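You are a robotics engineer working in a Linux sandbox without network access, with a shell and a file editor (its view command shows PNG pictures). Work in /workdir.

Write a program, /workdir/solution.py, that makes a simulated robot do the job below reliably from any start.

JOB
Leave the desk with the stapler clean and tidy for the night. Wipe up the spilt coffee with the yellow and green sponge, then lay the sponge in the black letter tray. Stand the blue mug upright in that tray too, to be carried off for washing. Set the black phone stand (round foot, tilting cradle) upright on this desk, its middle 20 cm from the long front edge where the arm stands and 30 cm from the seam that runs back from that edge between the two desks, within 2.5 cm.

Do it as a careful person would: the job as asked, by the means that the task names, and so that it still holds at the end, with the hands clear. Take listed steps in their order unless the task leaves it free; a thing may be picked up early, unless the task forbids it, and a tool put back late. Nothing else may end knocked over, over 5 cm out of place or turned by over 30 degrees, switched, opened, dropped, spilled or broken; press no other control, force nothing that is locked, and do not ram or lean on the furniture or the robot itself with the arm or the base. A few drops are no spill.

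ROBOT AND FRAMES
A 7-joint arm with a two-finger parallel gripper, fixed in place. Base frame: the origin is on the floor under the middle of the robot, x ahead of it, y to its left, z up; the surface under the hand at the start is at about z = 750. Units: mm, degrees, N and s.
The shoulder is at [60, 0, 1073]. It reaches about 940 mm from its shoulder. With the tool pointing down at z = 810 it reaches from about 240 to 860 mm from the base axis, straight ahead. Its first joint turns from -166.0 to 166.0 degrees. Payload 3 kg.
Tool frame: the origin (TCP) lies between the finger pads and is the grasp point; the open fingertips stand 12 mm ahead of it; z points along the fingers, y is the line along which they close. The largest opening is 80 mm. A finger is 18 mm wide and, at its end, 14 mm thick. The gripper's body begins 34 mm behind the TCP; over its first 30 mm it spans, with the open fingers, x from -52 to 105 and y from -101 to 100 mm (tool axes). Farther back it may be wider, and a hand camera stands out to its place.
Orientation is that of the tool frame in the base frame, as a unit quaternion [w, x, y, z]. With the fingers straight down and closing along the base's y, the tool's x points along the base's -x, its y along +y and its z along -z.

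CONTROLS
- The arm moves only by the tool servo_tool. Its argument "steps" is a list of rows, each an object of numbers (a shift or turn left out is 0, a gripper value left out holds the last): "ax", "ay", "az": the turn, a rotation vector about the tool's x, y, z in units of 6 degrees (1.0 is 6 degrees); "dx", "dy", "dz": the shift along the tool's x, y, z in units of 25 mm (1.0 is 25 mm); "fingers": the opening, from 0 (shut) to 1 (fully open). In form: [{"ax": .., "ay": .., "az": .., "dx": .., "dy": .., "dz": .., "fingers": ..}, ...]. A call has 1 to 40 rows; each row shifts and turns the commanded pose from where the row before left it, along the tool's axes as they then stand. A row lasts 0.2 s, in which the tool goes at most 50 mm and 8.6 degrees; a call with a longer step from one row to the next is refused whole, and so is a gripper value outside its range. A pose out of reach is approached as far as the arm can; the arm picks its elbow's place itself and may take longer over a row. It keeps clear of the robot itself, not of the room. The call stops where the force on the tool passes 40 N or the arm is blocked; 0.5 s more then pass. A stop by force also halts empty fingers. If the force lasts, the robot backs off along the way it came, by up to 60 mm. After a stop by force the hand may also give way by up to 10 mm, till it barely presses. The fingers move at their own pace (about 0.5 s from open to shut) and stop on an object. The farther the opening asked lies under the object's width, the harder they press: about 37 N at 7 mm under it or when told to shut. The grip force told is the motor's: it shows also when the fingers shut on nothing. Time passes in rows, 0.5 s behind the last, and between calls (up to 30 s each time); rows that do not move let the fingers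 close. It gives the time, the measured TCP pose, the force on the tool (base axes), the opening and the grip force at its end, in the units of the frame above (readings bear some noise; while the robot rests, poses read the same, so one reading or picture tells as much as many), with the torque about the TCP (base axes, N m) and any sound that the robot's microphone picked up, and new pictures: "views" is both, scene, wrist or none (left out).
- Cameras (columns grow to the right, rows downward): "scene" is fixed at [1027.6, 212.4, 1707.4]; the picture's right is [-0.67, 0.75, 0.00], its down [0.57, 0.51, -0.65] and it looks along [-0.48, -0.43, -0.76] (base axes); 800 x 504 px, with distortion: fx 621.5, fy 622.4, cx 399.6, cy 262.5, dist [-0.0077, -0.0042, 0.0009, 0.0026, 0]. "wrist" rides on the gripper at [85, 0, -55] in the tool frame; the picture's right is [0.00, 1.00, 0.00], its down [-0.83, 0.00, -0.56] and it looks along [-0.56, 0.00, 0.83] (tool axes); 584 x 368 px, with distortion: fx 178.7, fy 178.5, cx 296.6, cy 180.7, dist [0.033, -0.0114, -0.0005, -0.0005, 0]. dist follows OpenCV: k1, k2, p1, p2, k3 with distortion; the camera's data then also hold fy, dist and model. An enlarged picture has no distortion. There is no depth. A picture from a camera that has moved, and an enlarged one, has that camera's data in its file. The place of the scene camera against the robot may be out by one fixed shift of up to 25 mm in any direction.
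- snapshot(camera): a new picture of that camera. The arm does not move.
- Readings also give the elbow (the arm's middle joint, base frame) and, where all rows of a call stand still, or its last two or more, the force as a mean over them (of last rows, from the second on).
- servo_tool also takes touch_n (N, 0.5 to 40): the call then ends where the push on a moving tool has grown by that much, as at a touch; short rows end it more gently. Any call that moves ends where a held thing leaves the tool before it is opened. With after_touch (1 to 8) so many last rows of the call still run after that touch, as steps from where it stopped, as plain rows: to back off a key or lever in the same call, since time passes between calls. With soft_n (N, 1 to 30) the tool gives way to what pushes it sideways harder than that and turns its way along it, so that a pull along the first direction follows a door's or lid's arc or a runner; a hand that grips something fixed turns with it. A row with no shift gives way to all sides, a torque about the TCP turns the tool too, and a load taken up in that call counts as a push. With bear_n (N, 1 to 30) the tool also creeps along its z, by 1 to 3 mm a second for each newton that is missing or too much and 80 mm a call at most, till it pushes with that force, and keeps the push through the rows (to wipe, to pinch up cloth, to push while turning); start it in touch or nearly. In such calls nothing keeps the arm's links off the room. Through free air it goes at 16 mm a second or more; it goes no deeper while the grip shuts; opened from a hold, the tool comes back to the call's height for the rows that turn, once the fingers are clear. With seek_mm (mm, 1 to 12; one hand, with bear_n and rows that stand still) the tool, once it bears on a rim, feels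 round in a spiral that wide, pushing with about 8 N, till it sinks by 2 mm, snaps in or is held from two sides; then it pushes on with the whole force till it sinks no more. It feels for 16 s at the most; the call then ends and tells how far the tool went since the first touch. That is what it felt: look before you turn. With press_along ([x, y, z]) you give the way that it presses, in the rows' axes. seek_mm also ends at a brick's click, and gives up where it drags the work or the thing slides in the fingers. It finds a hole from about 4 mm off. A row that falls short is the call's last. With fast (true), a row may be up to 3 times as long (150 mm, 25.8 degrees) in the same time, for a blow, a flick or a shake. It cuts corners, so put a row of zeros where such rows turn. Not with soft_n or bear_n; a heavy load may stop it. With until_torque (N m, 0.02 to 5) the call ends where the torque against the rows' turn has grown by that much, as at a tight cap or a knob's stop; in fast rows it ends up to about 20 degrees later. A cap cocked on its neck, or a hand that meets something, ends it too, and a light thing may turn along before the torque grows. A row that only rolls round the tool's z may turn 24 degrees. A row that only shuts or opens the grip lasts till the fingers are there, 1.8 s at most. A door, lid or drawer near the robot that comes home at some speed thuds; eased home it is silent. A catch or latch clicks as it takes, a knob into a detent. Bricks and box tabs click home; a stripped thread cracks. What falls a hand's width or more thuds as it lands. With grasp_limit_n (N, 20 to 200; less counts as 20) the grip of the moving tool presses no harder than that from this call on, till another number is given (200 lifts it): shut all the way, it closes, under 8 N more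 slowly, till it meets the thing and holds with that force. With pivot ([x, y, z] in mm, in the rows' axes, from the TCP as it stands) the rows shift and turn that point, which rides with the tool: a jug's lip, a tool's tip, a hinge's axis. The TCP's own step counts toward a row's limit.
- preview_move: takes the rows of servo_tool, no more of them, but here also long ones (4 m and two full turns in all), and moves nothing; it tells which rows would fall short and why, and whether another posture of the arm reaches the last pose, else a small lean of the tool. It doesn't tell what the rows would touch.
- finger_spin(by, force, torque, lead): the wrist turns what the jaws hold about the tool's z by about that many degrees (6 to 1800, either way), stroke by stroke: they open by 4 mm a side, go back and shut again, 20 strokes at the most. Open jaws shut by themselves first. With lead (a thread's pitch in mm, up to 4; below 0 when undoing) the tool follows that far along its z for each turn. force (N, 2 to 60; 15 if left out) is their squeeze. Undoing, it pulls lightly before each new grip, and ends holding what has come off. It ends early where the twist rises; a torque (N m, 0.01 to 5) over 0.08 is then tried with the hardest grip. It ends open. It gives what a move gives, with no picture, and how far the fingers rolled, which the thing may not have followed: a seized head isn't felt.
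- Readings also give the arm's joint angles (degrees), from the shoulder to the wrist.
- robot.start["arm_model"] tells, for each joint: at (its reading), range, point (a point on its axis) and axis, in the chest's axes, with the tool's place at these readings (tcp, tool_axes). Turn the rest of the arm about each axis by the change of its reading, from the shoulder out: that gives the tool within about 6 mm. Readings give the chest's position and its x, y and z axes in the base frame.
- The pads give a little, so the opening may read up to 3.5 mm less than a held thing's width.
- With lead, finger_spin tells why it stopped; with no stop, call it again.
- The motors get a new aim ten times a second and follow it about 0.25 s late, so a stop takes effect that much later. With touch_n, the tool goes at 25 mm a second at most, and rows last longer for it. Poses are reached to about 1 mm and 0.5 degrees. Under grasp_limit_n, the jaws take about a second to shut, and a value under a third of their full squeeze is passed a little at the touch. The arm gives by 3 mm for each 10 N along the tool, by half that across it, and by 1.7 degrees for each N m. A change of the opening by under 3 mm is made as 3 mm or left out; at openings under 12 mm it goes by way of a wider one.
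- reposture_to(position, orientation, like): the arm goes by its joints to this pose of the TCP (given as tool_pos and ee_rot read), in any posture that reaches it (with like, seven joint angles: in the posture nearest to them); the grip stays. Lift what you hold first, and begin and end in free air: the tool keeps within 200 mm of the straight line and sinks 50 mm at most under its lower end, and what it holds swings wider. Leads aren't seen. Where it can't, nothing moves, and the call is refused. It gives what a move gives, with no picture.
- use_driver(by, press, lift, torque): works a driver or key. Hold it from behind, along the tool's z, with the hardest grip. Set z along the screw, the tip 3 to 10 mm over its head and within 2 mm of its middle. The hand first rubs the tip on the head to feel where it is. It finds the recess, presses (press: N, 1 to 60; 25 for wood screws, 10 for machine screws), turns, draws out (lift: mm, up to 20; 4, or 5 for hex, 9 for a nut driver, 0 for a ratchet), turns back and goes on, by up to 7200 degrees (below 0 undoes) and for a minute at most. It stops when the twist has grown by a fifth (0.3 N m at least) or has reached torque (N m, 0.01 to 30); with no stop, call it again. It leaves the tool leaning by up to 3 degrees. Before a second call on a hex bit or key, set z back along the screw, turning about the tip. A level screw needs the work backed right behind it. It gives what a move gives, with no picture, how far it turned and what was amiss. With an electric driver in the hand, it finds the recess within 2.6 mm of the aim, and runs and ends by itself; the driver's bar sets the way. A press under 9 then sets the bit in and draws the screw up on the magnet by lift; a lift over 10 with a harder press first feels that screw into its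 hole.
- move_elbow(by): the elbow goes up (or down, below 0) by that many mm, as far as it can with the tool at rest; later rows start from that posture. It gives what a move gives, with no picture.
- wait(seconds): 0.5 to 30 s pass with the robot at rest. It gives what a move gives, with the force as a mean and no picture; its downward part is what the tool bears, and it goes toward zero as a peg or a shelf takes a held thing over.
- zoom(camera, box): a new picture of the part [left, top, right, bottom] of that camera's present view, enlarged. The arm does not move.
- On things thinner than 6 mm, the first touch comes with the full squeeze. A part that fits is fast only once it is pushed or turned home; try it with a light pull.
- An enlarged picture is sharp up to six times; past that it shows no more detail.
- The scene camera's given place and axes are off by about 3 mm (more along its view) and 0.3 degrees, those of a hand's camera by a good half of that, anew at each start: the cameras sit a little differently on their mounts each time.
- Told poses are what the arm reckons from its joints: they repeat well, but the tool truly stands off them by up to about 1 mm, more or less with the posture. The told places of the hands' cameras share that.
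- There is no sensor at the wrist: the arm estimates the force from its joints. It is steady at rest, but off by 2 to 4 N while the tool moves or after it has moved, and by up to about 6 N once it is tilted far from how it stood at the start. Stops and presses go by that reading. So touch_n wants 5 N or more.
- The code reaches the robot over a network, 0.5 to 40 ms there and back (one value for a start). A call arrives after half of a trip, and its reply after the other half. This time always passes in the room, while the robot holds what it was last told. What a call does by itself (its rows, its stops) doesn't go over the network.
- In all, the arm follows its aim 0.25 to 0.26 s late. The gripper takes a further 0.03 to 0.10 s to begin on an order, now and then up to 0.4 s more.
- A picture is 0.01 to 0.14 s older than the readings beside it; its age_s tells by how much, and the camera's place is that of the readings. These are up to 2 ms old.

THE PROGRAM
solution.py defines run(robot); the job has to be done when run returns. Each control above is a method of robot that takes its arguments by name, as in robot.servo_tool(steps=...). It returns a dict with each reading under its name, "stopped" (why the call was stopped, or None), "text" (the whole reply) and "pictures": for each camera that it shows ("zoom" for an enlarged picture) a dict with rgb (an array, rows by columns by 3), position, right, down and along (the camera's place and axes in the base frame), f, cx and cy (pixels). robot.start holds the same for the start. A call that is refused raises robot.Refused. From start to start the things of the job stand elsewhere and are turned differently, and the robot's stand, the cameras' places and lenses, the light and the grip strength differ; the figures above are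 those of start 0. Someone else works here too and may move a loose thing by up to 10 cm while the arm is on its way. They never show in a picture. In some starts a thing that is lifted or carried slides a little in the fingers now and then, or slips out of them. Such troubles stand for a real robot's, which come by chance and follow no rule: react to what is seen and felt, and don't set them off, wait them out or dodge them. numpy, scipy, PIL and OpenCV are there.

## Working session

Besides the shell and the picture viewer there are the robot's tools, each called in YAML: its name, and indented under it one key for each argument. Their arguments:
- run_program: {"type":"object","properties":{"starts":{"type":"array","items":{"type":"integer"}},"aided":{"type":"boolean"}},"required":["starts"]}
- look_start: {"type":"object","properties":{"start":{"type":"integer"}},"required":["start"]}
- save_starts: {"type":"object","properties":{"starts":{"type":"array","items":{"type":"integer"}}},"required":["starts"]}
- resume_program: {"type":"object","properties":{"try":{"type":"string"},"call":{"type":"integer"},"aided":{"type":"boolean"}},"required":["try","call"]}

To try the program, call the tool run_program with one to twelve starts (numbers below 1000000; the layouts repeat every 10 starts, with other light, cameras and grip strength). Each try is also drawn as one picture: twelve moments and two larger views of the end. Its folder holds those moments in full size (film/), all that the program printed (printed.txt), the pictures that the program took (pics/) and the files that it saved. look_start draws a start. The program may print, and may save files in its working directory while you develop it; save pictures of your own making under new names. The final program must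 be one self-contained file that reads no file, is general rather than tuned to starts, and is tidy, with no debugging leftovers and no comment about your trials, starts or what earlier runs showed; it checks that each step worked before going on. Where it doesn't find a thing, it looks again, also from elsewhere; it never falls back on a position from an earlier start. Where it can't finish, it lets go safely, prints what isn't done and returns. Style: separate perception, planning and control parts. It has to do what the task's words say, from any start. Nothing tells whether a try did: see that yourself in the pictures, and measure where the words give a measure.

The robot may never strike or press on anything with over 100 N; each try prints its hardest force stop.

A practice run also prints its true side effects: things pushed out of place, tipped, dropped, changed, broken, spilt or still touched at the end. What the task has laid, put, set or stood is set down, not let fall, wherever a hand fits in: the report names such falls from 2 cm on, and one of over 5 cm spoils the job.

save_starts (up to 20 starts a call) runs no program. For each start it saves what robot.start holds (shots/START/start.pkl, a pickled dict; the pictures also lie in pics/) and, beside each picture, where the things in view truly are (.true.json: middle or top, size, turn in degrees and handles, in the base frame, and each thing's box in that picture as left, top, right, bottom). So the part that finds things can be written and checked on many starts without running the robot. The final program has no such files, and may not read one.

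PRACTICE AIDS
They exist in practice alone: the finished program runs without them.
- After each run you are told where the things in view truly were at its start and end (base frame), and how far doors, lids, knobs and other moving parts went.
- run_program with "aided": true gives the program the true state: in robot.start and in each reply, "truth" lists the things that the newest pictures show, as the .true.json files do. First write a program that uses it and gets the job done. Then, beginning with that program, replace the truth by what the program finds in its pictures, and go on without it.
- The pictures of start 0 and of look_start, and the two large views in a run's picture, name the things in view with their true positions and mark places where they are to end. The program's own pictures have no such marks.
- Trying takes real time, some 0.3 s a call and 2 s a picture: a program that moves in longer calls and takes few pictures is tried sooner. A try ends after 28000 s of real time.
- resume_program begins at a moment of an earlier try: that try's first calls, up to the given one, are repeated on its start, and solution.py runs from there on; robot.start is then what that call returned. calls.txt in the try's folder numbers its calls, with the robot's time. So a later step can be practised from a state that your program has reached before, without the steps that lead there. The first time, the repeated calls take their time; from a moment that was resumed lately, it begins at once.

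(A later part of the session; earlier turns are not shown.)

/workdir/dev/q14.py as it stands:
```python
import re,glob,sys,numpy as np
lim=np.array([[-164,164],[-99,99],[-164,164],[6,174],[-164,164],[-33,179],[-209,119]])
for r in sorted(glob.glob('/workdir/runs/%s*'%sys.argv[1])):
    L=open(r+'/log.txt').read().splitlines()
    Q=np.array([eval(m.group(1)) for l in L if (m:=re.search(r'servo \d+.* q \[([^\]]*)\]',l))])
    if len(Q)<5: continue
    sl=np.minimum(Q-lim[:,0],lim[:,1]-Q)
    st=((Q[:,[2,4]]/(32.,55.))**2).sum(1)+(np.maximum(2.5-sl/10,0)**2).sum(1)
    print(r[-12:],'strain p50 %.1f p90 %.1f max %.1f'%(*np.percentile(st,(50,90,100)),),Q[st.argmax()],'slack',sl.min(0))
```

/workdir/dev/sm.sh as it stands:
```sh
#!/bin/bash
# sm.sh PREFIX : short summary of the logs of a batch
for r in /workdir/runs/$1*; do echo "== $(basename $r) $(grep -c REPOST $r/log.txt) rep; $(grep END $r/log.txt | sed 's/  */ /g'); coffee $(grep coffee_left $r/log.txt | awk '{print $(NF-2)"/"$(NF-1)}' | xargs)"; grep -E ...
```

run_program:
  starts: [150,151,152,153,154,155,156,157,158,159]

```text
start 150: the program ran to its end; ended at 327 s after 166 calls; force stops 0; side effects: none; picture: runs/029_start150/film.png
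truly, at the start (base frame, mm): sponge middle [383.0, -403.0, 766.0]; letter tray top [501.0, -749.0, 754.0], turned 90.0 degrees; mug middle [758.0, -439.0, 797.0], turned -64.0 degrees; phone stand middle [861.0, -157.0, 760.0], turned -178.0 degrees; front right desk top [590.0, -400.0, 750.0], turned -90.0 degrees; front right office chair backrest middle [125.0, -403.0, 623.0], turned to -0.0 degrees (shut 0.0, open 2.0)
truly, at the end (base frame, mm): sponge middle [499.0, -725.0, 770.0]; letter tray top [501.0, -749.0, 754.0], turned 90.0 degrees; mug middle [409.0, -755.0, 801.0], turned -87.0 degrees; phone stand middle [497.0, -103.0, 760.0], turned -80.0 degrees; front right desk top [590.0, -400.0, 750.0], turned -90.0 degrees; phone stand cradle middle [502.0, -100.0, 787.0], turned to 0.3 degrees (shut 0.0, open 50.0)
truly, parts that move: front right office chair backrest turns from 0 (shut) to 2 (open) degrees: -0 at the start, -0 to -0 on the way, -0 at the end; clamp jaw slides from 0 (shut) to 32 (open) mm: -0 at the start, -0 to -0 on the way, -0 at the end; stapler arm turns from 0 (shut) to 7 (open) degrees: 0 at the start, 0 to 0 on the way, 0 at the end; phone stand cradle turns from 0 (shut) to 50 (open) degrees: 0 at the start, 0 to 0.3 on the way, 0.3 at the end; staple magazine turns from 0 (shut) to 6 (open) degrees: -0 at the start, -0 to -0 on the way, -0 at the end; ball head camera plate turns from 0 (shut) to 120 (open) degrees: -0 at the start, -0 to -0 on the way, -0 at the end; ball head thumb screw turns from 0 (shut) to 180 (open) degrees: 0 at the start, 0 to 0 on the way, 0 at the end; front right office chair seat turns from 0 (shut) to 12 (open) degrees: -0 at the start, -0 to -0 on the way, -0 at the end
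The desk is clean and tidy.

start 151: the program ran to its end; ended at 325 s after 171 calls; force stops 0; side effects: none; picture: runs/029_start151/film.png
truly, at the start (base frame, mm): sponge middle [307.0, 377.0, 766.0]; letter tray top [782.0, 436.0, 754.0], turned 105.0 degrees; mug middle [473.0, 735.0, 797.0], turned -83.0 degrees; phone stand middle [259.0, 863.0, 760.0], turned 117.0 degrees; front right desk top [450.0, 590.0, 750.0], turned 0.0 degrees; stapler arm middle [176.0, 786.0, 792.0], turned to 0.0 degrees (shut 0.0, open 7.0); staple magazine middle [173.0, 786.0, 771.0], turned to -0.0 degrees (shut 0.0, open 6.0); stapler middle [174.0, 786.0, 763.0], turned 10.0 degrees; camera ball head middle [139.0, 843.0, 767.0], turned 0.0 degrees; ball head thumb screw middle [110.0, 846.0, 768.0], turned to 0.0 degrees (shut 0.0, open 180.0); ball head camera plate middle [158.0, 867.0, 767.0], turned to -0.0 degrees (shut 0.0, open 120.0); phone stand cradle middle [256.0, 859.0, 787.0], turned to 0.0 degrees (shut 0.0, open 50.0)
truly, at the end (base frame, mm): sponge middle [757.0, 427.0, 770.0]; letter tray top [782.0, 436.0, 754.0], turned 105.0 degrees; mug middle [665.0, 448.0, 801.0], turned -110.0 degrees; phone stand middle [153.0, 497.0, 760.0], turned -170.0 degrees; front right desk top [450.0, 590.0, 750.0], turned 0.0 degrees; phone stand cradle middle [156.0, 493.0, 787.0], turned to 0.0 degrees (shut 0.0, open 50.0)
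truly, parts that move: stapler arm turns from 0 (shut) to 7 (open) degrees: 0 at the start, 0 to 0 on the way, 0 at the end; staple magazine turns from 0 (shut) to 6 (open) degrees: -0 at the start, -0 to -0 on the way, -0 at the end; ball head thumb screw turns from 0 (shut) to 180 (open) degrees: 0 at the start, 0 to 0 on the way, 0 at the end; ball head camera plate turns from 0 (shut) to 120 (open) degrees: -0 at the start, -0 to -0 on the way, -0 at the end; phone stand cradle turns from 0 (shut) to 50 (open) degrees: 0 at the start, 0 to 0 on the way, 0 at the end; clamp jaw slides from 0 (shut) to 32 (open) mm: -0 at the start, -0 to -0 on the way, -0 at the end; front right office chair backrest turns from 0 (shut) to 2 (open) degrees: -0 at the start, -0 to -0 on the way, -0 at the end; front right office chair seat turns from 0 (shut) to 12 (open) degrees: -0 at the start, -0 to -0 on the way, -0 at the end
Setback in trying to put the mug in the tray: the mug may have been moved.
The desk is clean and tidy.

start 152: the program ran to its end; ended at 275 s after 159 calls; force stops 0; side effects: none; picture: runs/029_start152/film.png
truly, at the start (base frame, mm): sponge middle [363.0, -295.0, 766.0]; letter tray top [368.0, -584.0, 754.0], turned 172.0 degrees; mug middle [716.0, -421.0, 797.0], turned 165.0 degrees; phone stand middle [809.0, -201.0, 760.0], turned -14.0 degrees; front right desk top [540.0, -400.0, 750.0], turned -90.0 degrees; stapler arm middle [736.0, -126.0, 792.0], turned to 0.0 degrees (shut 0.0, open 7.0); staple magazine middle [736.0, -123.0, 771.0], turned to -0.0 degrees (shut 0.0, open 6.0); stapler middle [736.0, -124.0, 763.0], turned -80.0 degrees; camera ball head middle [793.0, -89.0, 767.0], turned -90.0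 degrees; ball head thumb screw middle [796.0, -60.0, 768.0], turned to 0.0 degrees (shut 0.0, open 180.0); ball head camera plate middle [817.0, -108.0, 767.0], turned to -0.0 degrees (shut 0.0, open 120.0); phone stand cradle middle [808.0, -196.0, 787.0], turned to 0.0 degrees (shut 0.0, open 50.0)
truly, at the end (base frame, mm): sponge middle [392.0, -513.0, 770.0]; letter tray top [368.0, -584.0, 754.0], turned 172.0 degrees; mug middle [396.0, -608.0, 801.0], turned 140.0 degrees; phone stand middle [447.0, -104.0, 760.0], turned 90.0 degrees; front right desk top [540.0, -400.0, 750.0], turned -90.0 degrees; phone stand cradle middle [443.0, -106.0, 787.0], turned to 0.0 degrees (shut 0.0, open 50.0)
truly, parts that move: stapler arm turns from 0 (shut) to 7 (open) degrees: 0 at the start, 0 to 0 on the way, 0 at the end; staple magazine turns from 0 (shut) to 6 (open) degrees: -0 at the start, -0 to -0 on the way, -0 at the end; ball head thumb screw turns from 0 (shut) to 180 (open) degrees: 0 at the start, 0 to 0 on the way, 0 at the end; ball head camera plate turns from 0 (shut) to 120 (open) degrees: -0 at the start, -0 to -0 on the way, -0 at the end; phone stand cradle turns from 0 (shut) to 50 (open) degrees: 0 at the start, 0 to 0 on the way, 0 at the end; clamp jaw slides from 0 (shut) to 32 (open) mm: -0 at the start, -0 to -0 on the way, -0 at the end; front right office chair backrest turns from 0 (shut) to 2 (open) degrees: -0 at the start, -0 to -0 on the way, -0 at the end; front right office chair seat turns from 0 (shut) to 12 (open) degrees: -0 at the start, -0 to -0 on the way, -0 at the end
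The desk is clean and tidy.

start 153: the program ran to its end; ended at 368 s after 203 calls; force stops 0; side effects: none; picture: runs/029_start153/film.png
truly, at the start (base frame, mm): sponge middle [452.0, 367.0, 766.0]; letter tray top [713.0, 505.0, 754.0], turned -162.0 degrees; mug middle [402.0, 788.0, 797.0], turned -145.0 degrees; phone stand middle [250.0, 818.0, 760.0], turned -57.0 degrees; front right desk top [450.0, 540.0, 750.0], turned 0.0 degrees; stapler arm middle [176.0, 736.0, 792.0], turned to 0.0 degrees (shut 0.0, open 7.0); staple magazine middle [173.0, 736.0, 771.0], turned to -0.0 degrees (shut 0.0, open 6.0); stapler middle [174.0, 736.0, 763.0], turned 10.0 degrees
truly, at the end (base frame, mm): sponge middle [699.0, 415.0, 770.0]; letter tray top [728.0, 472.0, 754.0], turned -162.0 degrees; mug middle [661.0, 513.0, 801.0], turned 123.0 degrees; phone stand middle [154.0, 452.0, 760.0], turned 21.0 degrees; front right desk top [450.0, 540.0, 750.0], turned 0.0 degrees; phone stand cradle middle [151.0, 455.0, 787.0], turned to 0.1 degrees (shut 0.0, open 50.0)
truly, parts that move: stapler arm turns from 0 (shut) to 7 (open) degrees: 0 at the start, 0 to 0 on the way, 0 at the end; staple magazine turns from 0 (shut) to 6 (open) degrees: -0 at the start, -0 to -0 on the way, -0 at the end; clamp jaw slides from 0 (shut) to 32 (open) mm: -0 at the start, -0 to -0 on the way, -0 at the end; phone stand cradle turns from 0 (shut) to 50 (open) degrees: 0 at the start, 0 to 0.1 on the way, 0.1 at the end; ball head camera plate turns from 0 (shut) to 120 (open) degrees: -0 at the start, -0 to -0 on the way, -0 at the end; ball head thumb screw turns from 0 (shut) to 180 (open) degrees: 0 at the start, 0 to 0 on the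 way, 0 at the end; front right office chair backrest turns from 0 (shut) to 2 (open) degrees: -0 at the start, -0 to -0 on the way, -0 at the end; front right office chair seat turns from 0 (shut) to 12 (open) degrees: -0 at the start, -0 to -0 on the way, -0 at the end
Setback in trying to put the mug in the tray: the tray and the sponge may have been moved.
The desk is clean and tidy.

start 154: the program ran to its end; ended at 354 s after 199 calls; force stops 0; side effects: none; picture: runs/029_start154/film.png
truly, at the start (base frame, mm): sponge middle [353.0, -289.0, 766.0]; letter tray top [504.0, -770.0, 754.0], turned 85.0 degrees; mug middle [553.0, -523.0, 797.0], turned 36.0 degrees; phone stand middle [764.0, -214.0, 760.0], turned -155.0 degrees; front right desk top [490.0, -450.0, 750.0], turned -90.0 degrees; front right office chair backrest middle [25.0, -453.0, 623.0], turned to -0.0 degrees (shut 0.0, open 2.0)
truly, at the end (base frame, mm): sponge middle [489.0, -745.0, 770.0]; letter tray top [504.0, -770.0, 754.0], turned 85.0 degrees; mug middle [407.0, -757.0, 801.0], turned -58.0 degrees; phone stand middle [399.0, -152.0, 760.0], turned -90.0 degrees; front right desk top [490.0, -450.0, 750.0], turned -90.0 degrees; phone stand cradle middle [404.0, -149.0, 787.0], turned to 0.2 degrees (shut 0.0, open 50.0)
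truly, parts that move: front right office chair backrest turns from 0 (shut) to 2 (open) degrees: -0 at the start, -0 to -0 on the way, -0 at the end; stapler arm turns from 0 (shut) to 7 (open) degrees: 0 at the start, 0 to 0 on the way, 0 at the end; staple magazine turns from 0 (shut) to 6 (open) degrees: -0 at the start, -0 to -0 on the way, -0 at the end; phone stand cradle turns from 0 (shut) to 50 (open) degrees: 0 at the start, 0 to 0.2 on the way, 0.2 at the end; clamp jaw slides from 0 (shut) to 32 (open) mm: -0 at the start, -0 to -0 on the way, -0 at the end; ball head camera plate turns from 0 (shut) to 120 (open) degrees: -0 at the start, -0 to -0 on the way, -0 at the end; ball head thumb screw turns from 0 (shut) to 180 (open) degrees: 0 at the start, 0 to 0 on the way, 0 at the end; front right office chair seat turns from 0 (shut) to 12 (open) degrees: -0 at the start, -0 to -0 on the way, -0 at the end
Setback in trying to put the mug in the tray: the mug may have been moved.
The desk is clean and tidy.

start 155: the program ran to its end; ended at 378 s after 202 calls; force stops 0; side effects: none; picture: runs/029_start155/film.png
truly, at the start (base frame, mm): sponge middle [479.0, 297.0, 766.0]; letter tray top [827.0, 420.0, 754.0], turned 35.0 degrees; mug middle [483.0, 725.0, 797.0], turned -54.0 degrees; phone stand middle [321.0, 828.0, 760.0], turned 180.0 degrees; front right desk top [550.0, 540.0, 750.0], turned 0.0 degrees; front right office chair backrest middle [553.0, 75.0, 623.0], turned to -0.0 degrees (shut 0.0, open 2.0)
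truly, at the end (base frame, mm): sponge middle [789.0, 393.0, 770.0]; letter tray top [827.0, 420.0, 754.0], turned 35.0 degrees; mug middle [770.0, 479.0, 801.0], turned -12.0 degrees; phone stand middle [249.0, 445.0, 760.0], turned -113.0 degrees; front right desk top [550.0, 540.0, 750.0], turned 0.0 degrees; phone stand cradle middle [253.0, 445.0, 787.0], turned to 0.0 degrees (shut 0.0, open 50.0)
truly, parts that move: front right office chair backrest turns from 0 (shut) to 2 (open) degrees: -0 at the start, -0 to -0 on the way, -0 at the end; stapler arm turns from 0 (shut) to 7 (open) degrees: 0 at the start, 0 to 0 on the way, 0 at the end; phone stand cradle turns from 0 (shut) to 50 (open) degrees: 0 at the start, 0 to 0 on the way, 0 at the end; staple magazine turns from 0 (shut) to 6 (open) degrees: -0 at the start, -0 to -0 on the way, -0 at the end; clamp jaw slides from 0 (shut) to 32 (open) mm: -0 at the start, -0 to -0 on the way, -0 at the end; ball head camera plate turns from 0 (shut) to 120 (open) degrees: -0 at the start, -0 to -0 on the way, -0 at the end; ball head thumb screw turns from 0 (shut) to 180 (open) degrees: 0 at the start, 0 to 0 on the way, 0 at the end; front right office chair seat turns from 0 (shut) to 12 (open) degrees: -0 at the start, -0 to -0 on the way, -0 at the end
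Setback in trying to set the phone stand at its place: the fingers did not get the phone stand.
The desk is clean and tidy.

start 156: the program ran to its end; ended at 347 s after 188 calls; force stops 0; side effects: none; picture: runs/029_start156/film.png
truly, at the start (base frame, mm): sponge middle [202.0, 611.0, 766.0]; letter tray top [737.0, 490.0, 754.0], turned 103.0 degrees; mug middle [388.0, 786.0, 797.0], turned 70.0 degrees; phone stand middle [210.0, 865.0, 761.0], turned 15.0 degrees; front right desk top [450.0, 590.0, 750.0], turned 0.0 degrees
truly, at the end (base frame, mm): sponge middle [705.0, 432.0, 770.0]; letter tray top [737.0, 490.0, 754.0], turned 103.0 degrees; mug middle [653.0, 523.0, 801.0], turned 30.0 degrees; phone stand middle [154.0, 500.0, 760.0], turned 109.0 degrees; front right desk top [450.0, 590.0, 750.0], turned 0.0 degrees; phone stand cradle middle [150.0, 496.0, 787.0], turned to 1.4 degrees (shut 0.0, open 50.0)
truly, parts that move: stapler arm turns from 0 (shut) to 7 (open) degrees: 0 at the start, 0 to 0 on the way, 0 at the end; staple magazine turns from 0 (shut) to 6 (open) degrees: -0 at the start, -0 to -0 on the way, -0 at the end; phone stand cradle turns from 0 (shut) to 50 (open) degrees: -0 at the start, -0 to 1.4 on the way, 1.4 at the end; ball head thumb screw turns from 0 (shut) to 180 (open) degrees: 0 at the start, 0 to 0 on the way, 0 at the end; ball head camera plate turns from 0 (shut) to 120 (open) degrees: 0 at the start, 0 to 0.1 on the way, 0 at the end; clamp jaw slides from 0 (shut) to 32 (open) mm: -0 at the start, -0 to -0 on the way, -0 at the end; front right office chair seat turns from 0 (shut) to 12 (open) degrees: -0 at the start, -0 to -0 on the way, -0 at the end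; front right office chair backrest turns from 0 (shut) to 2 (open) degrees: -0 at the start, -0 to -0 on the way, -0 at the end
Setback in trying to put the mug in the tray: the mug may have been moved.
The desk is clean and tidy.

start 157: the program ran to its end; ended at 316 s after 179 calls; force stops 0; side effects: none; picture: runs/029_start157/film.png
truly, at the start (base frame, mm): sponge middle [277.0, 520.0, 766.0]; letter tray top [764.0, 513.0, 754.0], turned -127.0 degrees; mug middle [427.0, 695.0, 797.0], turned 26.0 degrees; phone stand middle [291.0, 804.0, 760.0], turned 9.0 degrees; front right desk top [500.0, 540.0, 750.0], turned 0.0 degrees; front right office chair backrest middle [503.0, 75.0, 623.0], turned to -0.0 degrees (shut 0.0, open 2.0)
truly, at the end (base frame, mm): sponge middle [683.0, 554.0, 770.0]; letter tray top [764.0, 513.0, 754.0], turned -127.0 degrees; mug middle [734.0, 476.0, 801.0], turned -6.0 degrees; phone stand middle [203.0, 450.0, 760.0], turned 97.0 degrees; front right desk top [500.0, 540.0, 750.0], turned 0.0 degrees; phone stand cradle middle [198.0, 447.0, 787.0], turned to 0.3 degrees (shut 0.0, open 50.0)
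truly, parts that move: front right office chair backrest turns from 0 (shut) to 2 (open) degrees: -0 at the start, -0 to -0 on the way, -0 at the end; stapler arm turns from 0 (shut) to 7 (open) degrees: 0 at the start, 0 to 0 on the way, 0 at the end; staple magazine turns from 0 (shut) to 6 (open) degrees: -0 at the start, -0 to -0 on the way, -0 at the end; phone stand cradle turns from 0 (shut) to 50 (open) degrees: 0 at the start, 0 to 0.3 on the way, 0.3 at the end; ball head thumb screw turns from 0 (shut) to 180 (open) degrees: 0 at the start, 0 to 0 on the way, 0 at the end; ball head camera plate turns from 0 (shut) to 120 (open) degrees: -0 at the start, -0 to -0 on the way, -0 at the end; clamp jaw slides from 0 (shut) to 32 (open) mm: -0 at the start, -0 to -0 on the way, -0 at the end
Setback in trying to put the mug in the tray: the mug may have been moved.
The desk is clean and tidy.

start 158: the program ran to its end; ended at 353 s after 185 calls; force stops 0; side effects: none; picture: runs/029_start158/film.png
truly, at the start (base frame, mm): sponge middle [286.0, -315.0, 766.0]; letter tray top [385.0, -646.0, 754.0], turned -130.0 degrees; mug middle [715.0, -403.0, 797.0], turned 35.0 degrees; phone stand middle [768.0, -239.0, 760.0], turned 53.0 degrees; front right desk top [490.0, -450.0, 750.0], turned -90.0 degrees; letter tray middle [385.0, -646.0, 782.0], turned -130.0 degrees
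truly, at the end (base frame, mm): sponge middle [383.0, -626.0, 770.0]; letter tray top [385.0, -646.0, 754.0], turned -130.0 degrees; mug middle [480.0, -680.0, 801.0], turned -100.0 degrees; phone stand middle [397.0, -152.0, 760.0], turned 80.0 degrees; front right desk top [490.0, -450.0, 750.0], turned -90.0 degrees; phone stand cradle middle [392.0, -153.0, 787.0], turned to 0.3 degrees (shut 0.0, open 50.0)
truly, parts that move: clamp jaw slides from 0 (shut) to 32 (open) mm: -0 at the start, -0 to -0 on the way, -0 at the end; phone stand cradle turns from 0 (shut) to 50 (open) degrees: 0 at the start, 0 to 0.3 on the way, 0.3 at the end; stapler arm turns from 0 (shut) to 7 (open) degrees: 0 at the start, 0 to 0 on the way, 0 at the end; staple magazine turns from 0 (shut) to 6 (open) degrees: -0 at the start, -0 to -0 on the way, -0 at the end; ball head camera plate turns from 0 (shut) to 120 (open) degrees: -0 at the start, -0 to -0 on the way, -0 at the end; ball head thumb screw turns from 0 (shut) to 180 (open) degrees: 0 at the start, 0 to 0 on the way, 0 at the end; front right office chair backrest turns from 0 (shut) to 2 (open) degrees: -0 at the start, -0 to -0 on the way, -0 at the end; front right office chair seat turns from 0 (shut) to 12 (open) degrees: -0 at the start, -0 to -0 on the way, -0 at the end
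Setback in trying to put the mug in the tray: the mug may have been moved.
The desk is clean and tidy.

start 159: the program ran to its end; ended at 329 s after 183 calls; force stops 0; side effects: none; picture: runs/029_start159/film.png
truly, at the start (base frame, mm): sponge middle [269.0, -418.0, 766.0]; letter tray top [464.0, -814.0, 754.0], turned -48.0 degrees; mug middle [578.0, -495.0, 797.0], turned 0.0 degrees; phone stand middle [754.0, -241.0, 760.0], turned -81.0 degrees; front right desk top [490.0, -450.0, 750.0], turned -90.0 degrees; stapler arm middle [686.0, -176.0, 792.0], turned to 0.0 degrees (shut 0.0, open 7.0); staple magazine middle [686.0, -173.0, 771.0], turned to -0.0 degrees (shut 0.0, open 6.0); stapler middle [686.0, -174.0, 763.0], turned -80.0 degrees
truly, at the end (base frame, mm): sponge middle [427.0, -769.0, 770.0]; letter tray top [464.0, -814.0, 754.0], turned -48.0 degrees; mug middle [513.0, -715.0, 801.0], turned -63.0 degrees; phone stand middle [403.0, -149.0, 760.0], turned -11.0 degrees; front right desk top [490.0, -450.0, 750.0], turned -90.0 degrees; phone stand cradle middle [402.0, -144.0, 787.0], turned to 0.0 degrees (shut 0.0, open 50.0)
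truly, parts that move: stapler arm turns from 0 (shut) to 7 (open) degrees: 0 at the start, 0 to 0 on the way, 0 at the end; staple magazine turns from 0 (shut) to 6 (open) degrees: -0 at the start, -0 to -0 on the way, -0 at the end; front right office chair backrest turns from 0 (shut) to 2 (open) degrees: -0 at the start, -0 to -0 on the way, -0 at the end; clamp jaw slides from 0 (shut) to 32 (open) mm: -0 at the start, -0 to -0 on the way, -0 at the end; phone stand cradle turns from 0 (shut) to 50 (open) degrees: 0 at the start, 0 to 0 on the way, 0 at the end; ball head camera plate turns from 0 (shut) to 120 (open) degrees: -0 at the start, -0 to -0 on the way, -0 at the end; ball head thumb screw turns from 0 (shut) to 180 (open) degrees: 0 at the start, 0 to 0 on the way, 0 at the end; front right office chair seat turns from 0 (shut) to 12 (open) degrees: -0 at the start, -0 to -0 on the way, -0 at the end
Setback in trying to put the sponge in the tray: the tray may have been moved.
The desk is clean and tidy.
```

```bash
cd /workdir/dev; ./sm.sh 029; python3 q14.py 029
```

```text
== 029_start150 9 rep; [166 327.2] END real 779 s; coffee 0.019/1.00 0.013/1.00
== 029_start151 7 rep; [171 324.9] END real 852 s; coffee 0.017/0.97 0.013/1.00
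[ 84 187.6] !! SETBACK the mug may have been moved
== 029_start152 13 rep; [159 275.1] END real 597 s; coffee 0.019/0.98 0.011/1.00
== 029_start153 23 rep; [203 368.2] END real 857 s; coffee 0.017/0.95 0.011/1.00
[103 198.9] !! SETBACK the tray and the sponge may have been moved
== 029_start154 14 rep; [199 354.2] END real 795 s; coffee 0.017/1.00 0.010/1.00
[103 205.5] !! SETBACK the mug may have been moved
== 029_start155 11 rep; [202 377.8] END real 845 s; coffee 0.016/0.96 0.011/1.00
[138 265.4] !! SETBACK the fingers did not get the phone stand
== 029_start156 8 rep; [188 347.2] END real 761 s; coffee 0.014/0.97 0.012/1.00
[100 198.3] !! SETBACK the mug may have been moved
== 029_start157 10 rep; [179 316.2] END real 699 s; coffee 0.016/1.00 0.013/1.00
[ 91 172.9] !! SETBACK the mug may have been moved
== 029_start158 22 rep; [185 353.1] END real 766 s; coffee 0.017/0.96 0.012/1.00
[ 85 178.3] !! SETBACK the mug may have been moved
== 029_start159 16 rep; [183 328.9] END real 783 s; coffee 0.023/1.00 0.012/1.00
[ 64 121.7] !! SETBACK the tray may have been moved
029_start150 strain p50 0.2 p90 0.6 max 3.0 [-26 -38  25 164  20  43  -5] slack [ 94  25 118  10 126  53  63]
029_start151 strain p50 0.2 p90 0.5 max 2.1 [  27   45   46  113    6   35 -100] slack [ 66  25 118  19 133  48  28]
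029_start152 strain p50 0.1 p90 0.8 max 2.7 [-16 -37  12 165   9  46   4] slack [ 90  40 113   9 126  41  61]
029_start153 strain p50 0.1 p90 0.8 max 2.6 [ 22  51  51 116  -7  21 -77] slack [ 69  29 113  11 135  45  33]
029_start154 strain p50 0.2 p90 1.1 max 3.4 [-24 -40  12 167  10  49   4] slack [ 82  19 111   7 113  37  32]
029_start155 strain p50 0.1 p90 0.7 max 2.0 [ 16  33  45 128   7  26 -93] slack [ 79  30 119  15 127  53  60]
029_start156 strain p50 0.1 p90 0.4 max 2.0 [  30   41   45  117   11   38 -108] slack [ 68  24 119  19 132  57  53]
029_start157 strain p50 0.1 p90 0.7 max 2.2 [ 26  59  47  98 -13  23 -61] slack [ 90  29 117  13 128  52  38]
029_start158 strain p50 0.0 p90 1.0 max 3.4 [-25 -40  13 167  11  50   3] slack [ 83  41 112   7 120  41  38]
029_start159 strain p50 0.4 p90 2.5 max 4.5 [ -73   39   41  127   89  -13 -120] slack [ 60  24 116   8  68  20  57]
```

View /workdir/runs/029_start155/film.png

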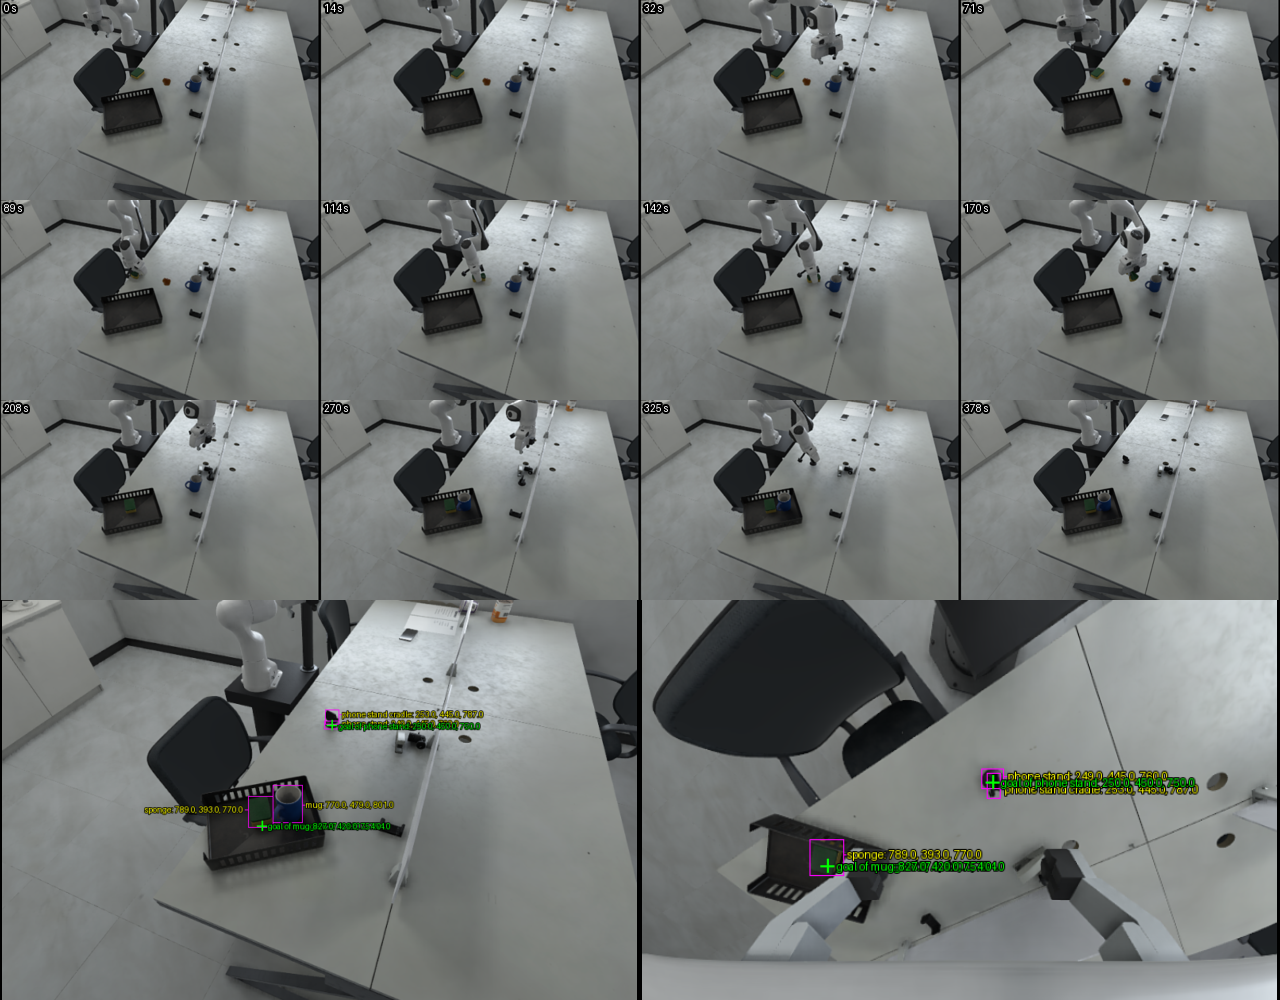

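```bash
cd /workdir/dev && cat lg.sh; ./lg.sh 029_start155 120 160 200; echo; ./lg.sh 029_start153 84 112 200
```

```text
#!/bin/bash
# lg.sh RUN FROM TO : log lines between calls
awk -v a=$2 -v b=$3 '{n=substr($0,2,3)+0; if(n>=a&&n<=b) print}' /workdir/runs/*$1/log.txt | cut -c1-${4:-175} | sed 's/  */ /g'
[121 239.7] servo 7 [653, 508] 1019.0 F [1, -1, -1] w 35.9 0.0 q [46, 48, -10, 55, 7, 74, 3] 
[122 239.7] fit_resting mug (751.8 482.5 754.0 y-11 l0) m0.88 s1.00 g0.07 0.7s
[122 239.7] PICK_UP phone stand
[122 239.7] LOCATE phone stand
[123 244.1] servo 15 [357, 743] 1006.5 F [0, -1, -1] w 35.9 0.0 q [67, 52, 2, 50, 0, 72, -4] 
[124 244.8] servo 1 [358, 742] 1003.6 F [0, 0, -1] w 35.9 0.1 q [67, 51, 2, 52, 0, 71, -4] 
[126 246.6] servo 6 [243, 778] 1002.8 F [0, 0, -1] w 35.9 0.0 q [76, 52, 2, 51, -3, 72, 5] 
[128 247.8] servo 3 [234, 753] 1010.6 F [0, 0, -1] w 35.9 0.1 q [78, 39, -1, 72, 0, 59, 5] 
[130 249.5] servo 6 [350, 716] 1011.1 F [0, 0, 0] w 35.9 0.1 q [68, 39, -1, 73, 1, 58, -5] 
[131 249.5] fit_resting phone stand (321.2 826.5 750.0 y-179 l0) m0.91 s1.00 g0.19 2.4s
[131 249.5] measure_depth 612.3 0.0s
[131 249.5] raised_points 3508 0.5s
[131 249.5] plan_transfer phone stand op74 width51 (322.2 809.5 807.0 tw25 t35) clear 20 desk 42 reach 26 final True 2.2s
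[132 256.5] servo 1 [350, 716] 1011.5 F [0, 0, -1] w 73.7 0.1 q [68, 39, -1, 73, 1, 58, -5] 
[133 258.8] servo 9 [322, 810] 858.2 F [1, 1, 1] w 73.7 0.2 q [59, 62, 19, 67, 6, 22, -38] 
[134 258.8] fit_near phone stand (321.2 828.3 750.0 y-171 l0) m0.94 s0.86 g0.01 d1.9 0.0s
[135 263.0] servo 18 {'touch_n': 7.0} [322, 811] 807.6 F [-1, 0, 2] w 73.7 0.0 q [59, 69, 19, 63, 5, 20, -40] 
[136 263.0] fit_near phone stand (321.2 826.5 750.0 y-179 l0) m0.00 s0.11 g0.00 d0.0 0.0s
[137 264.2] servo 1 [322, 811] 807.7 F [-1, 0, 2] w 0.0 23.8 q [59, 69, 19, 63, 5, 20, -40] 
[138 265.4] servo 1 [322, 811] 807.7 F [-1, 0, 2] w 73.9 0.1 q [59, 69, 19, 63, 5, 20, -40] 
[138 265.4] !! SETBACK the fingers did not get the phone stand
[138 265.4] FREE_HAND
[139 267.3] servo 7 [322, 810] 889.3 F [0, 1, 0] w 73.9 0.1 q [59, 58, 18, 68, 8, 24, -39] 
[139 267.3] PICK_UP phone stand
[139 267.3] LOCATE phone stand
[140 270.0] servo 11 [357, 741] 1003.7 F [0, 1, 0] w 73.9 0.0 q [68, 51, 0, 53, 1, 71, -5] 
[142 271.6] servo 5 [244, 779] 1003.3 F [0, 1, 0] w 73.9 0.1 q [76, 52, 1, 50, -1, 72, 5] 
[144 272.8] servo 3 [234, 752] 1010.1 F [0, 1, -1] w 73.9 0.0 q [77, 39, 1, 73, -2, 58, 6] 
[146 274.5] servo 6 [349, 717] 1011.3 F [0, 1, 1] w 73.9 0.1 q [69, 39, -1, 72, 2, 58, -6] 
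[147 274.5] fit_resting phone stand (397.7 778.3 750.0 y172 l0) m0.91 s1.00 g0.21 1.4s
[147 274.5] fit_resting phone stand (380.2 765.9 779.1 y-55 l105) m0.76 s1.00 g0.13 1.6s
[147 274.5] fit_resting phone stand (384.7 767.9 777.7 y121 l117) m0.74 s1.00 g0.11 1.4s
[147 274.5] fit_resting phone stand (368.2 771.4 779.2 y169 l93) m0.75 s1.00 g0.03 1.6s
[147 274.5] fit_resting phone stand (374.1 766.9 779.2 y18 l93) m0.75 s1.00 g0.05 1.6s
[147 274.5] fit_near phone stand (397.7 778.3 750.0 y172 l0) m0.91 s1.00 g0.00 d0.0 0.1s
[147 274.5] fit_near phone stand (380.2 765.9 779.1 y-56 l105) m0.76 s1.00 g0.00 d0.0 0.1s
[147 274.5] fit_near phone stand (384.2 768.0 777.7 y121 l117) m0.74 s1.00 g0.00 d0.5 0.1s
[147 274.5] fit_near phone stand (368.2 771.4 779.2 y169 l93) m0.75 s1.00 g0.00 d0.0 0.1s
[147 274.5] fit_near phone stand (374.1 767.0 779.2 y18 l93) m0.75 s1.00 g0.00 d0.1 0.1s
[147 274.5] fit_near phone stand (397.7 778.3 750.0 y172 l0) m0.91 s1.00 g0.00 d0.0 0.1s
[147 274.5] fit_near phone stand (380.2 765.9 779.1 y-56 l105) m0.76 s1.00 g0.00 d0.0 0.1s
[147 274.5] fit_near phone stand (385.0 767.9 777.7 y120 l117) m0.74 s1.00 g0.00 d0.2 0.1s
[147 274.5] fit_near phone stand (368.2 771.4 779.2 y169 l93) m0.75 s1.00 g0.00 d0.0 0.1s
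[147 274.5] fit_near phone stand (374.1 767.0 779.2 y18 l93) m0.75 s1.00 g0.00 d0.1 0.1s
[147 274.5] fit_leaning phone stand (396.8 778.2 750.7 y172 l1) m0.91 s1.00 g0.00 0.7s
[147 274.5] fit_leaning phone stand (379.9 764.8 779.2 y-51 l102) m0.76 s1.00 g0.00 0.7s
[147 274.5] fit_leaning phone stand (386.2 768.1 777.7 y123 l120) m0.75 s1.00 g0.01 0.6s
[147 274.5] fit_leaning phone stand (368.2 772.3 779.1 y129 l92) m0.75 s1.00 g0.00 0.6s
[147 274.5] fit_leaning phone stand (372.2 765.0 780.4 y-64 l90) m0.79 s1.00 g0.03 0.6s
[147 274.5] fit_fallen phone stand (397.7 778.3 750.0 y172 l0) m0.91 s1.00 g0.00 11.5s
[148 288.4] servo 5 [426, 689] 1003.4 F [1, 0, 0] w 73.9 0.0 q [64, 45, -3, 63, 2, 67, -5] 
[150 290.2] servo 6 [315, 738] 1003.6 F [1, 0, -1] w 73.9 0.1 q [72, 45, -1, 62, 0, 67, 5] 
[152 291.4] servo 3 [304, 714] 1009.8 F [1, 1, -1] w 73.9 0.1 q [72, 35, -1, 80, 0, 55, 4] 
[154 293.1] servo 6 [414, 666] 1012.1 F [0, 1, -1] w 73.9 0.2 q [64, 35, -4, 80, 3, 56, -7] 
[155 293.1] fit_resting phone stand (399.2 778.3 750.0 y175 l0) m0.89 s1.00 g0.21 1.4s
[155 293.1] fit_resting phone stand (398.7 757.7 779.1 y2 l105) m0.77 s1.00 g0.19 1.4s
[155 293.1] fit_resting phone stand (387.4 766.4 777.7 y128 l117) m0.75 s1.00 g0.13 1.4s
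[155 293.1] fit_resting phone stand (371.7 762.9 779.2 y-179 l93) m0.72 s1.00 g0.26 1.7s
[155 293.1] fit_resting phone stand (383.8 764.3 779.2 y29 l93) m0.72 s1.00 g0.10 1.6s
[155 293.1] fit_near phone stand (399.0 778.3 750.0 y175 l0) m0.89 s1.00 g0.00 d0.1 0.1s
[155 293.1] fit_near phone stand (398.7 757.8 779.1 y2 l105) m0.77 s1.00 g0.00 d0.1 0.1s
[155 293.1] fit_near phone stand (387.4 766.2 777.7 y127 l117) m0.75 s1.00 g0.00 d0.2 0.1s
[155 293.1] fit_near phone stand (372.0 762.9 779.2 y-179 l93) m0.71 s1.00 g0.00 d0.2 0.1s
[155 293.1] fit_near phone stand (383.8 764.3 779.2 y29 l93) m0.72 s1.00 g0.00 d0.0 0.1s
[155 293.1] fit_near phone stand (399.0 778.3 750.0 y175 l0) m0.89 s1.00 g0.00 d0.1 0.1s
[155 293.1] fit_near phone stand (398.7 757.8 779.1 y2 l105) m0.77 s1.00 g0.00 d0.1 0.1s
[155 293.1] fit_near phone stand (387.9 766.4 777.7 y128 l117) m0.75 s1.00 g0.00 d0.5 0.1s
[155 293.1] fit_near phone stand (372.2 763.4 779.2 y-180 l93) m0.72 s0.99 g0.00 d0.7 0.1s
[155 293.1] fit_near phone stand (383.8 764.8 779.2 y29 l93) m0.75 s0.96 g0.00 d0.5 0.1s
[155 293.1] fit_leaning phone stand (397.8 778.9 751.4 y175 l3) m0.90 s1.00 g0.01 0.7s
[155 293.1] fit_leaning phone stand (396.4 757.3 791.5 y-2 l120) m0.79 s1.00 g0.02 0.6s
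[155 293.1] fit_leaning phone stand (393.3 763.2 785.8 y148 l127) m0.77 s1.00 g0.01 0.7s
[155 293.1] fit_leaning phone stand (384.1 764.1 783.2 y133 l102) m0.77 s0.96 g0.05 1.0s
[155 293.1] fit_leaning phone stand (384.7 763.7 781.0 y-54 l91) m0.76 s0.97 g0.01 0.6s
[155 293.1] fit_fallen phone stand (399.0 778.3 750.0 y175 l0) m0.89 s1.00 g0.00 11.9s
[155 293.1] measure_depth 612.2 0.0s
[155 293.1] raised_points 3036 0.5s
[155 293.1] plan_transfer phone stand op74 width51 (398.1 767.4 811.0 tw17 t26) clear 18 desk 62 reach 31 final True 1.4s
[156 308.4] servo 1 [414, 666] 1011.7 F [0, 1, -1] w 73.9 0.1 q [65, 35, -4, 80, 3, 56, -7] 
[157 310.7] servo 8 [399, 768] 858.0 F [0, 1, -1] w 73.9 0.0 q [61, 59, 7, 67, 5, 30, -24] 
[158 310.7] fit_near phone stand (399.0 779.5 750.0 y-178 l0) m0.90 s0.90 g0.01 d1.1 0.0s
[159 314.5] servo 16 {'touch_n': 7.0} [397, 768] 811.6 F [0, -1, 0] w 73.9 0.0 q [61, 64, 8, 65, 5, 26, -25] 
[160 314.5] fit_near phone stand (399.5 781.0 750.0 y-179 l0) m0.94 s1.00 g0.04 d2.7 0.0s

[ 84 173.5] servo 7 [305, 745] 1027.4 F [2, 0, 1] w 79.9 0.0 q [79, 44, -11, 62, 8, 67, 3] 
[ 85 173.5] fit_resting mug (415.7 798.1 750.0 y-146 l0) m0.92 s1.00 g0.14 0.7s
[ 85 173.5] plan_transfer mug op36 width6 (448.1 782.5 831.0 tw1 t32) clear 30 desk 71 reach 16 final True 0.5s
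[ 86 175.8] servo 1 [305, 745] 1026.9 F [3, 0, 1] w 36.4 0.0 q [79, 44, -11, 62, 8, 67, 3] 
[ 87 178.5] servo 10 [448, 783] 889.0 F [1, 2, 2] w 36.4 0.1 q [68, 63, -7, 58, 12, 28, -7] 
[ 88 178.5] fit_near mug (415.8 799.1 750.0 y-146 l0) m0.91 s0.97 g0.02 d1.0 0.0s
[ 89 183.1] servo 20 {'touch_n': 7.0} [448, 784] 830.6 F [2, 2, 0] w 36.4 0.0 q [67, 70, -6, 54, 12, 24, -7] 
[ 90 183.1] fit_near mug (416.7 798.2 750.0 y-149 l0) m0.89 s0.87 g0.03 d1.0 0.0s
[ 91 184.2] servo 1 [448, 784] 831.2 F [2, 2, 1] w 6.1 43.5 q [67, 70, -6, 54, 12, 24, -7] 
[ 91 184.2] plan_lift [0. 0. 2.] 0.0s
[ 92 185.5] servo 4 [448, 784] 855.0 F [2, 1, -3] w 6.1 43.2 q [68, 67, -6, 56, 11, 25, -6] 
[ 93 185.5] fit_held mug (416.5 800.8 775.4 y-146 l1) m0.92 s0.88 g0.09 dx-3.5 dz0.5 rot1.5 0.0s
[ 93 185.5] SET_DOWN
[ 93 185.5] route n28 len416 low [24, 24, 24, 24, 24, 24, 24, 24, 32, 52] 0.7s
[ 94 191.2] servo 21 [665, 580] 857.5 F [1, -1, 5] w 5.9 43.2 q [70, 69, -40, 62, 16, 38, 50] 
[ 95 192.3] REPOSTURE [67, 67, -34, 62, 7, 37, 54] [66, 66, -33, 62, 6, 37, 54] 
[ 96 193.3] REPOSTURE [61, 64, -24, 62, -7, 37, 60] [61, 63, -23, 62, -8, 37, 60] 
[ 97 194.4] REPOSTURE [54, 62, -13, 62, -21, 38, 66] [54, 62, -13, 62, -21, 38, 66] 
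[ 98 195.2] servo 1 [666, 581] 859.3 F [1, -3, 10] w 5.8 42.6 q [54, 62, -13, 61, -21, 39, 66] 
[ 99 196.7] servo 4 [644, 512] 877.3 F [1, 0, 0] w 5.6 42.5 q [59, 49, -19, 83, -24, 35, 77] 
[100 197.4] servo 1 [643, 513] 883.4 F [0, 0, -1] w 5.6 43.0 q [59, 48, -19, 83, -23, 36, 78] 
[101 197.4] fit_held mug (661.8 545.8 789.6 y138 l6) m0.91 s0.96 g0.36 dx4.4 dz13.0 rot-6.4 0.0s
[101 197.4] route n7 len16 low [36, 36, 52] 0.2s
[102 198.9] servo 3 [642, 512] 896.9 F [-1, 0, -2] w 5.6 43.2 q [55, 46, -14, 81, -18, 41, 71] 
[103 198.9] fit_held mug (651.0 546.0 802.3 y139 l0) m0.91 s0.96 g0.00 dx-0.4 dz-0.0 rot-0.0 0.0s
[103 198.9] fit_near tray (745.2 479.6 750.0 y-162 l0) m0.82 s0.47 g0.17 d39.4 0.0s
[103 198.9] fit_near sponge (695.4 417.6 754.0 y-162 l0) m0.88 s1.00 g0.32 d30.6 0.0s
[103 198.9] !! SETBACK the tray and the sponge may have been moved
[103 198.9] FREE_HAND
[104 200.0] servo 1 [642, 512] 907.0 F [0, 1, 0] w 5.6 43.1 q [55, 46, -14, 81, -18, 41, 70] 
[104 200.0] SET_DOWN
[104 200.0] route n30 len278 low [62, 55, 85, 95, 35, 25, 25, 25, 25, 25] 1.5s
[105 207.2] servo 25 [526, 426] 869.8 F [3, 0, -2] w 5.6 43.2 q [-7, 38, 46, 121, -14, 17, -46] 
[106 208.3] REPOSTURE [0, 34, 40, 122, 0, 16, -56] [0, 34, 41, 121, -1, 17, -55] 
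[107 209.4] REPOSTURE [8, 31, 34, 121, 14, 17, -66] [7, 31, 34, 121, 13, 17, -65] 
[108 210.4] REPOSTURE [17, 28, 25, 120, 26, 19, -74] [16, 29, 26, 120, 24, 18, -73] 
[109 211.5] REPOSTURE [27, 27, 15, 119, 37, 21, -82] [28, 27, 15, 119, 37, 21, -81] 
[110 214.0] servo 10 [478, 390] 870.1 F [2, 0, -2] w 5.6 42.7 q [17, 24, 21, 121, 28, 41, -115] 
[111 214.0] fit_held mug (448.7 369.2 774.9 y-80 l1) m0.90 s0.96 g0.01 dx-0.2 dz0.5 rot0.0 0.0s
[112 216.7] servo 13 {'touch_n': 5.0} [479, 390] 847.5 F [2, 2, -3] w 5.6 43.0 q [18, 27, 21, 121, 27, 38, -115] stopped in row 10: TOUCH; the commanded pose now lies on the row's line, as far alon
[112 216.7] LET_GO
```

```bash
cd /workdir/dev && cat sp.py; python3 sp.py 029_start153 93 101 103; ls /workdir/runs/029_start153/film; grep -h "SLID" /workdir/runs/02[0-4]*/log.txt | head -40; grep -h -B1 -A0 "REL" /workdir/runs/02[0-4]*/log.txt | grep REL | head -5
```

```text
from lib import *
ims=[]; cache={}
for a in sys.argv[1:]:
    if not a.isdigit(): d=devload(a); tag=a[-3:]; continue
    p=d['by'][int(a)]; im=p['rgb'][:,:,::-1].copy(); cv2.putText(im,tag+':'+a,(5,20),0,0.7,(0,0,255),2); ims.append(im)
viz.tile(ims,3 if len(ims)!=4 else 2,'t.png',W=584)
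00_0s.png
01_16s.png
02_34s.png
03_63s.png
04_96s.png
05_119s.png
06_146s.png
07_178s.png
08_219s.png
09_278s.png
10_328s.png
11_368s.png
[121 216.8]       SLID [ 3.6 50.7 31.3] 0
[131 246.7]       SLID [  8.3 -53.3  33.7] 5
[100 203.0]       SLID [ 0.9 47.  52.1] 3
[107 213.7]       SLID [-2.9 44.3 55.6] 0
[ 51  72.3]       SLID [23.  10.2 65.4] 0
[ 56  76.7]       SLID [22.9  7.  64.6] 3
[ 59  80.8]       SLID [24.6 10.3 64.1] 0
[ 55  78.4]       SLID [ 6.5 42.7 83.5] 0
[101 168.2]       SLID [ 8.4  8.4 65.6] 1
[ 58  85.1]       SLID [41.  15.3 80.4] 0
[103 174.0]       SLID [  8.4 -53.1  34.5] 3
[ 83 138.3]       SLID [ 31.1 -30.   24.8] 3
[110 182.7]       SLID [ 39.8 -33.7  36.5] 0
[121 196.0]       SLID [ -4.9 -29.7 117.2] 89
[ 91 125.2]       SLID [64.2 99.3 53. ] 0
[110 153.3]       SLID [34.6 40.8 27. ] 2
[ 99 165.8]       SLID [-14.7 -27.8  41.9] 1
[106 176.3]       SLID [ -9.5 -26.5  43.9] 0
[ 73 102.4]       SLID [ 15.7  38.2 108.7] 0
[ 78 125.8]       SLID [ -0.7 -15.9  85.2] 0
[116 220.3]       SLID [  4.  -53.5  32.4] 2
[138 259.5]       SLID [40.2  2.8 56. ] 0
[ 94 178.4]       SLID [35.  45.9 36.5] 3
[ 96 180.3]       SLID [44.3 45.5 42.1] 2
[ 97 182.0]       SLID [47.6 35.  52.4] 12
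[ 99 184.4]       SLID [36.3 21.2 73.9] 0
[171 321.7]       SLID [25.2 -1.9 50.1] 0
[102 193.9]       SLID [ -0.4 -53.8  31.3] 1
[133 240.3]       SLID [38.9 -2.3 39.3] 7
[134 242.0]       SLID [40.3 -1.6 43.5] 10
[ 97 178.5]       SLID [ 0.4 53.  31.7] 1
[105 214.7]       SLID [ -8.8 -49.4  33.9] 7
[ 89 172.8]       SLID [42.2 42.5 43.5] 4
[ 94 185.3]       REL [31.3 26.6 23.3] 2
[127 233.1]       REL [26.  -7.8 43.8] 0
[116 203.3]       REL [ 4.7 53.7 29.6] 2
[144 256.1]       REL [19.5  7.2 35.8] 0
[129 244.1]       REL [  8.4 -53.5  30. ] 2
```

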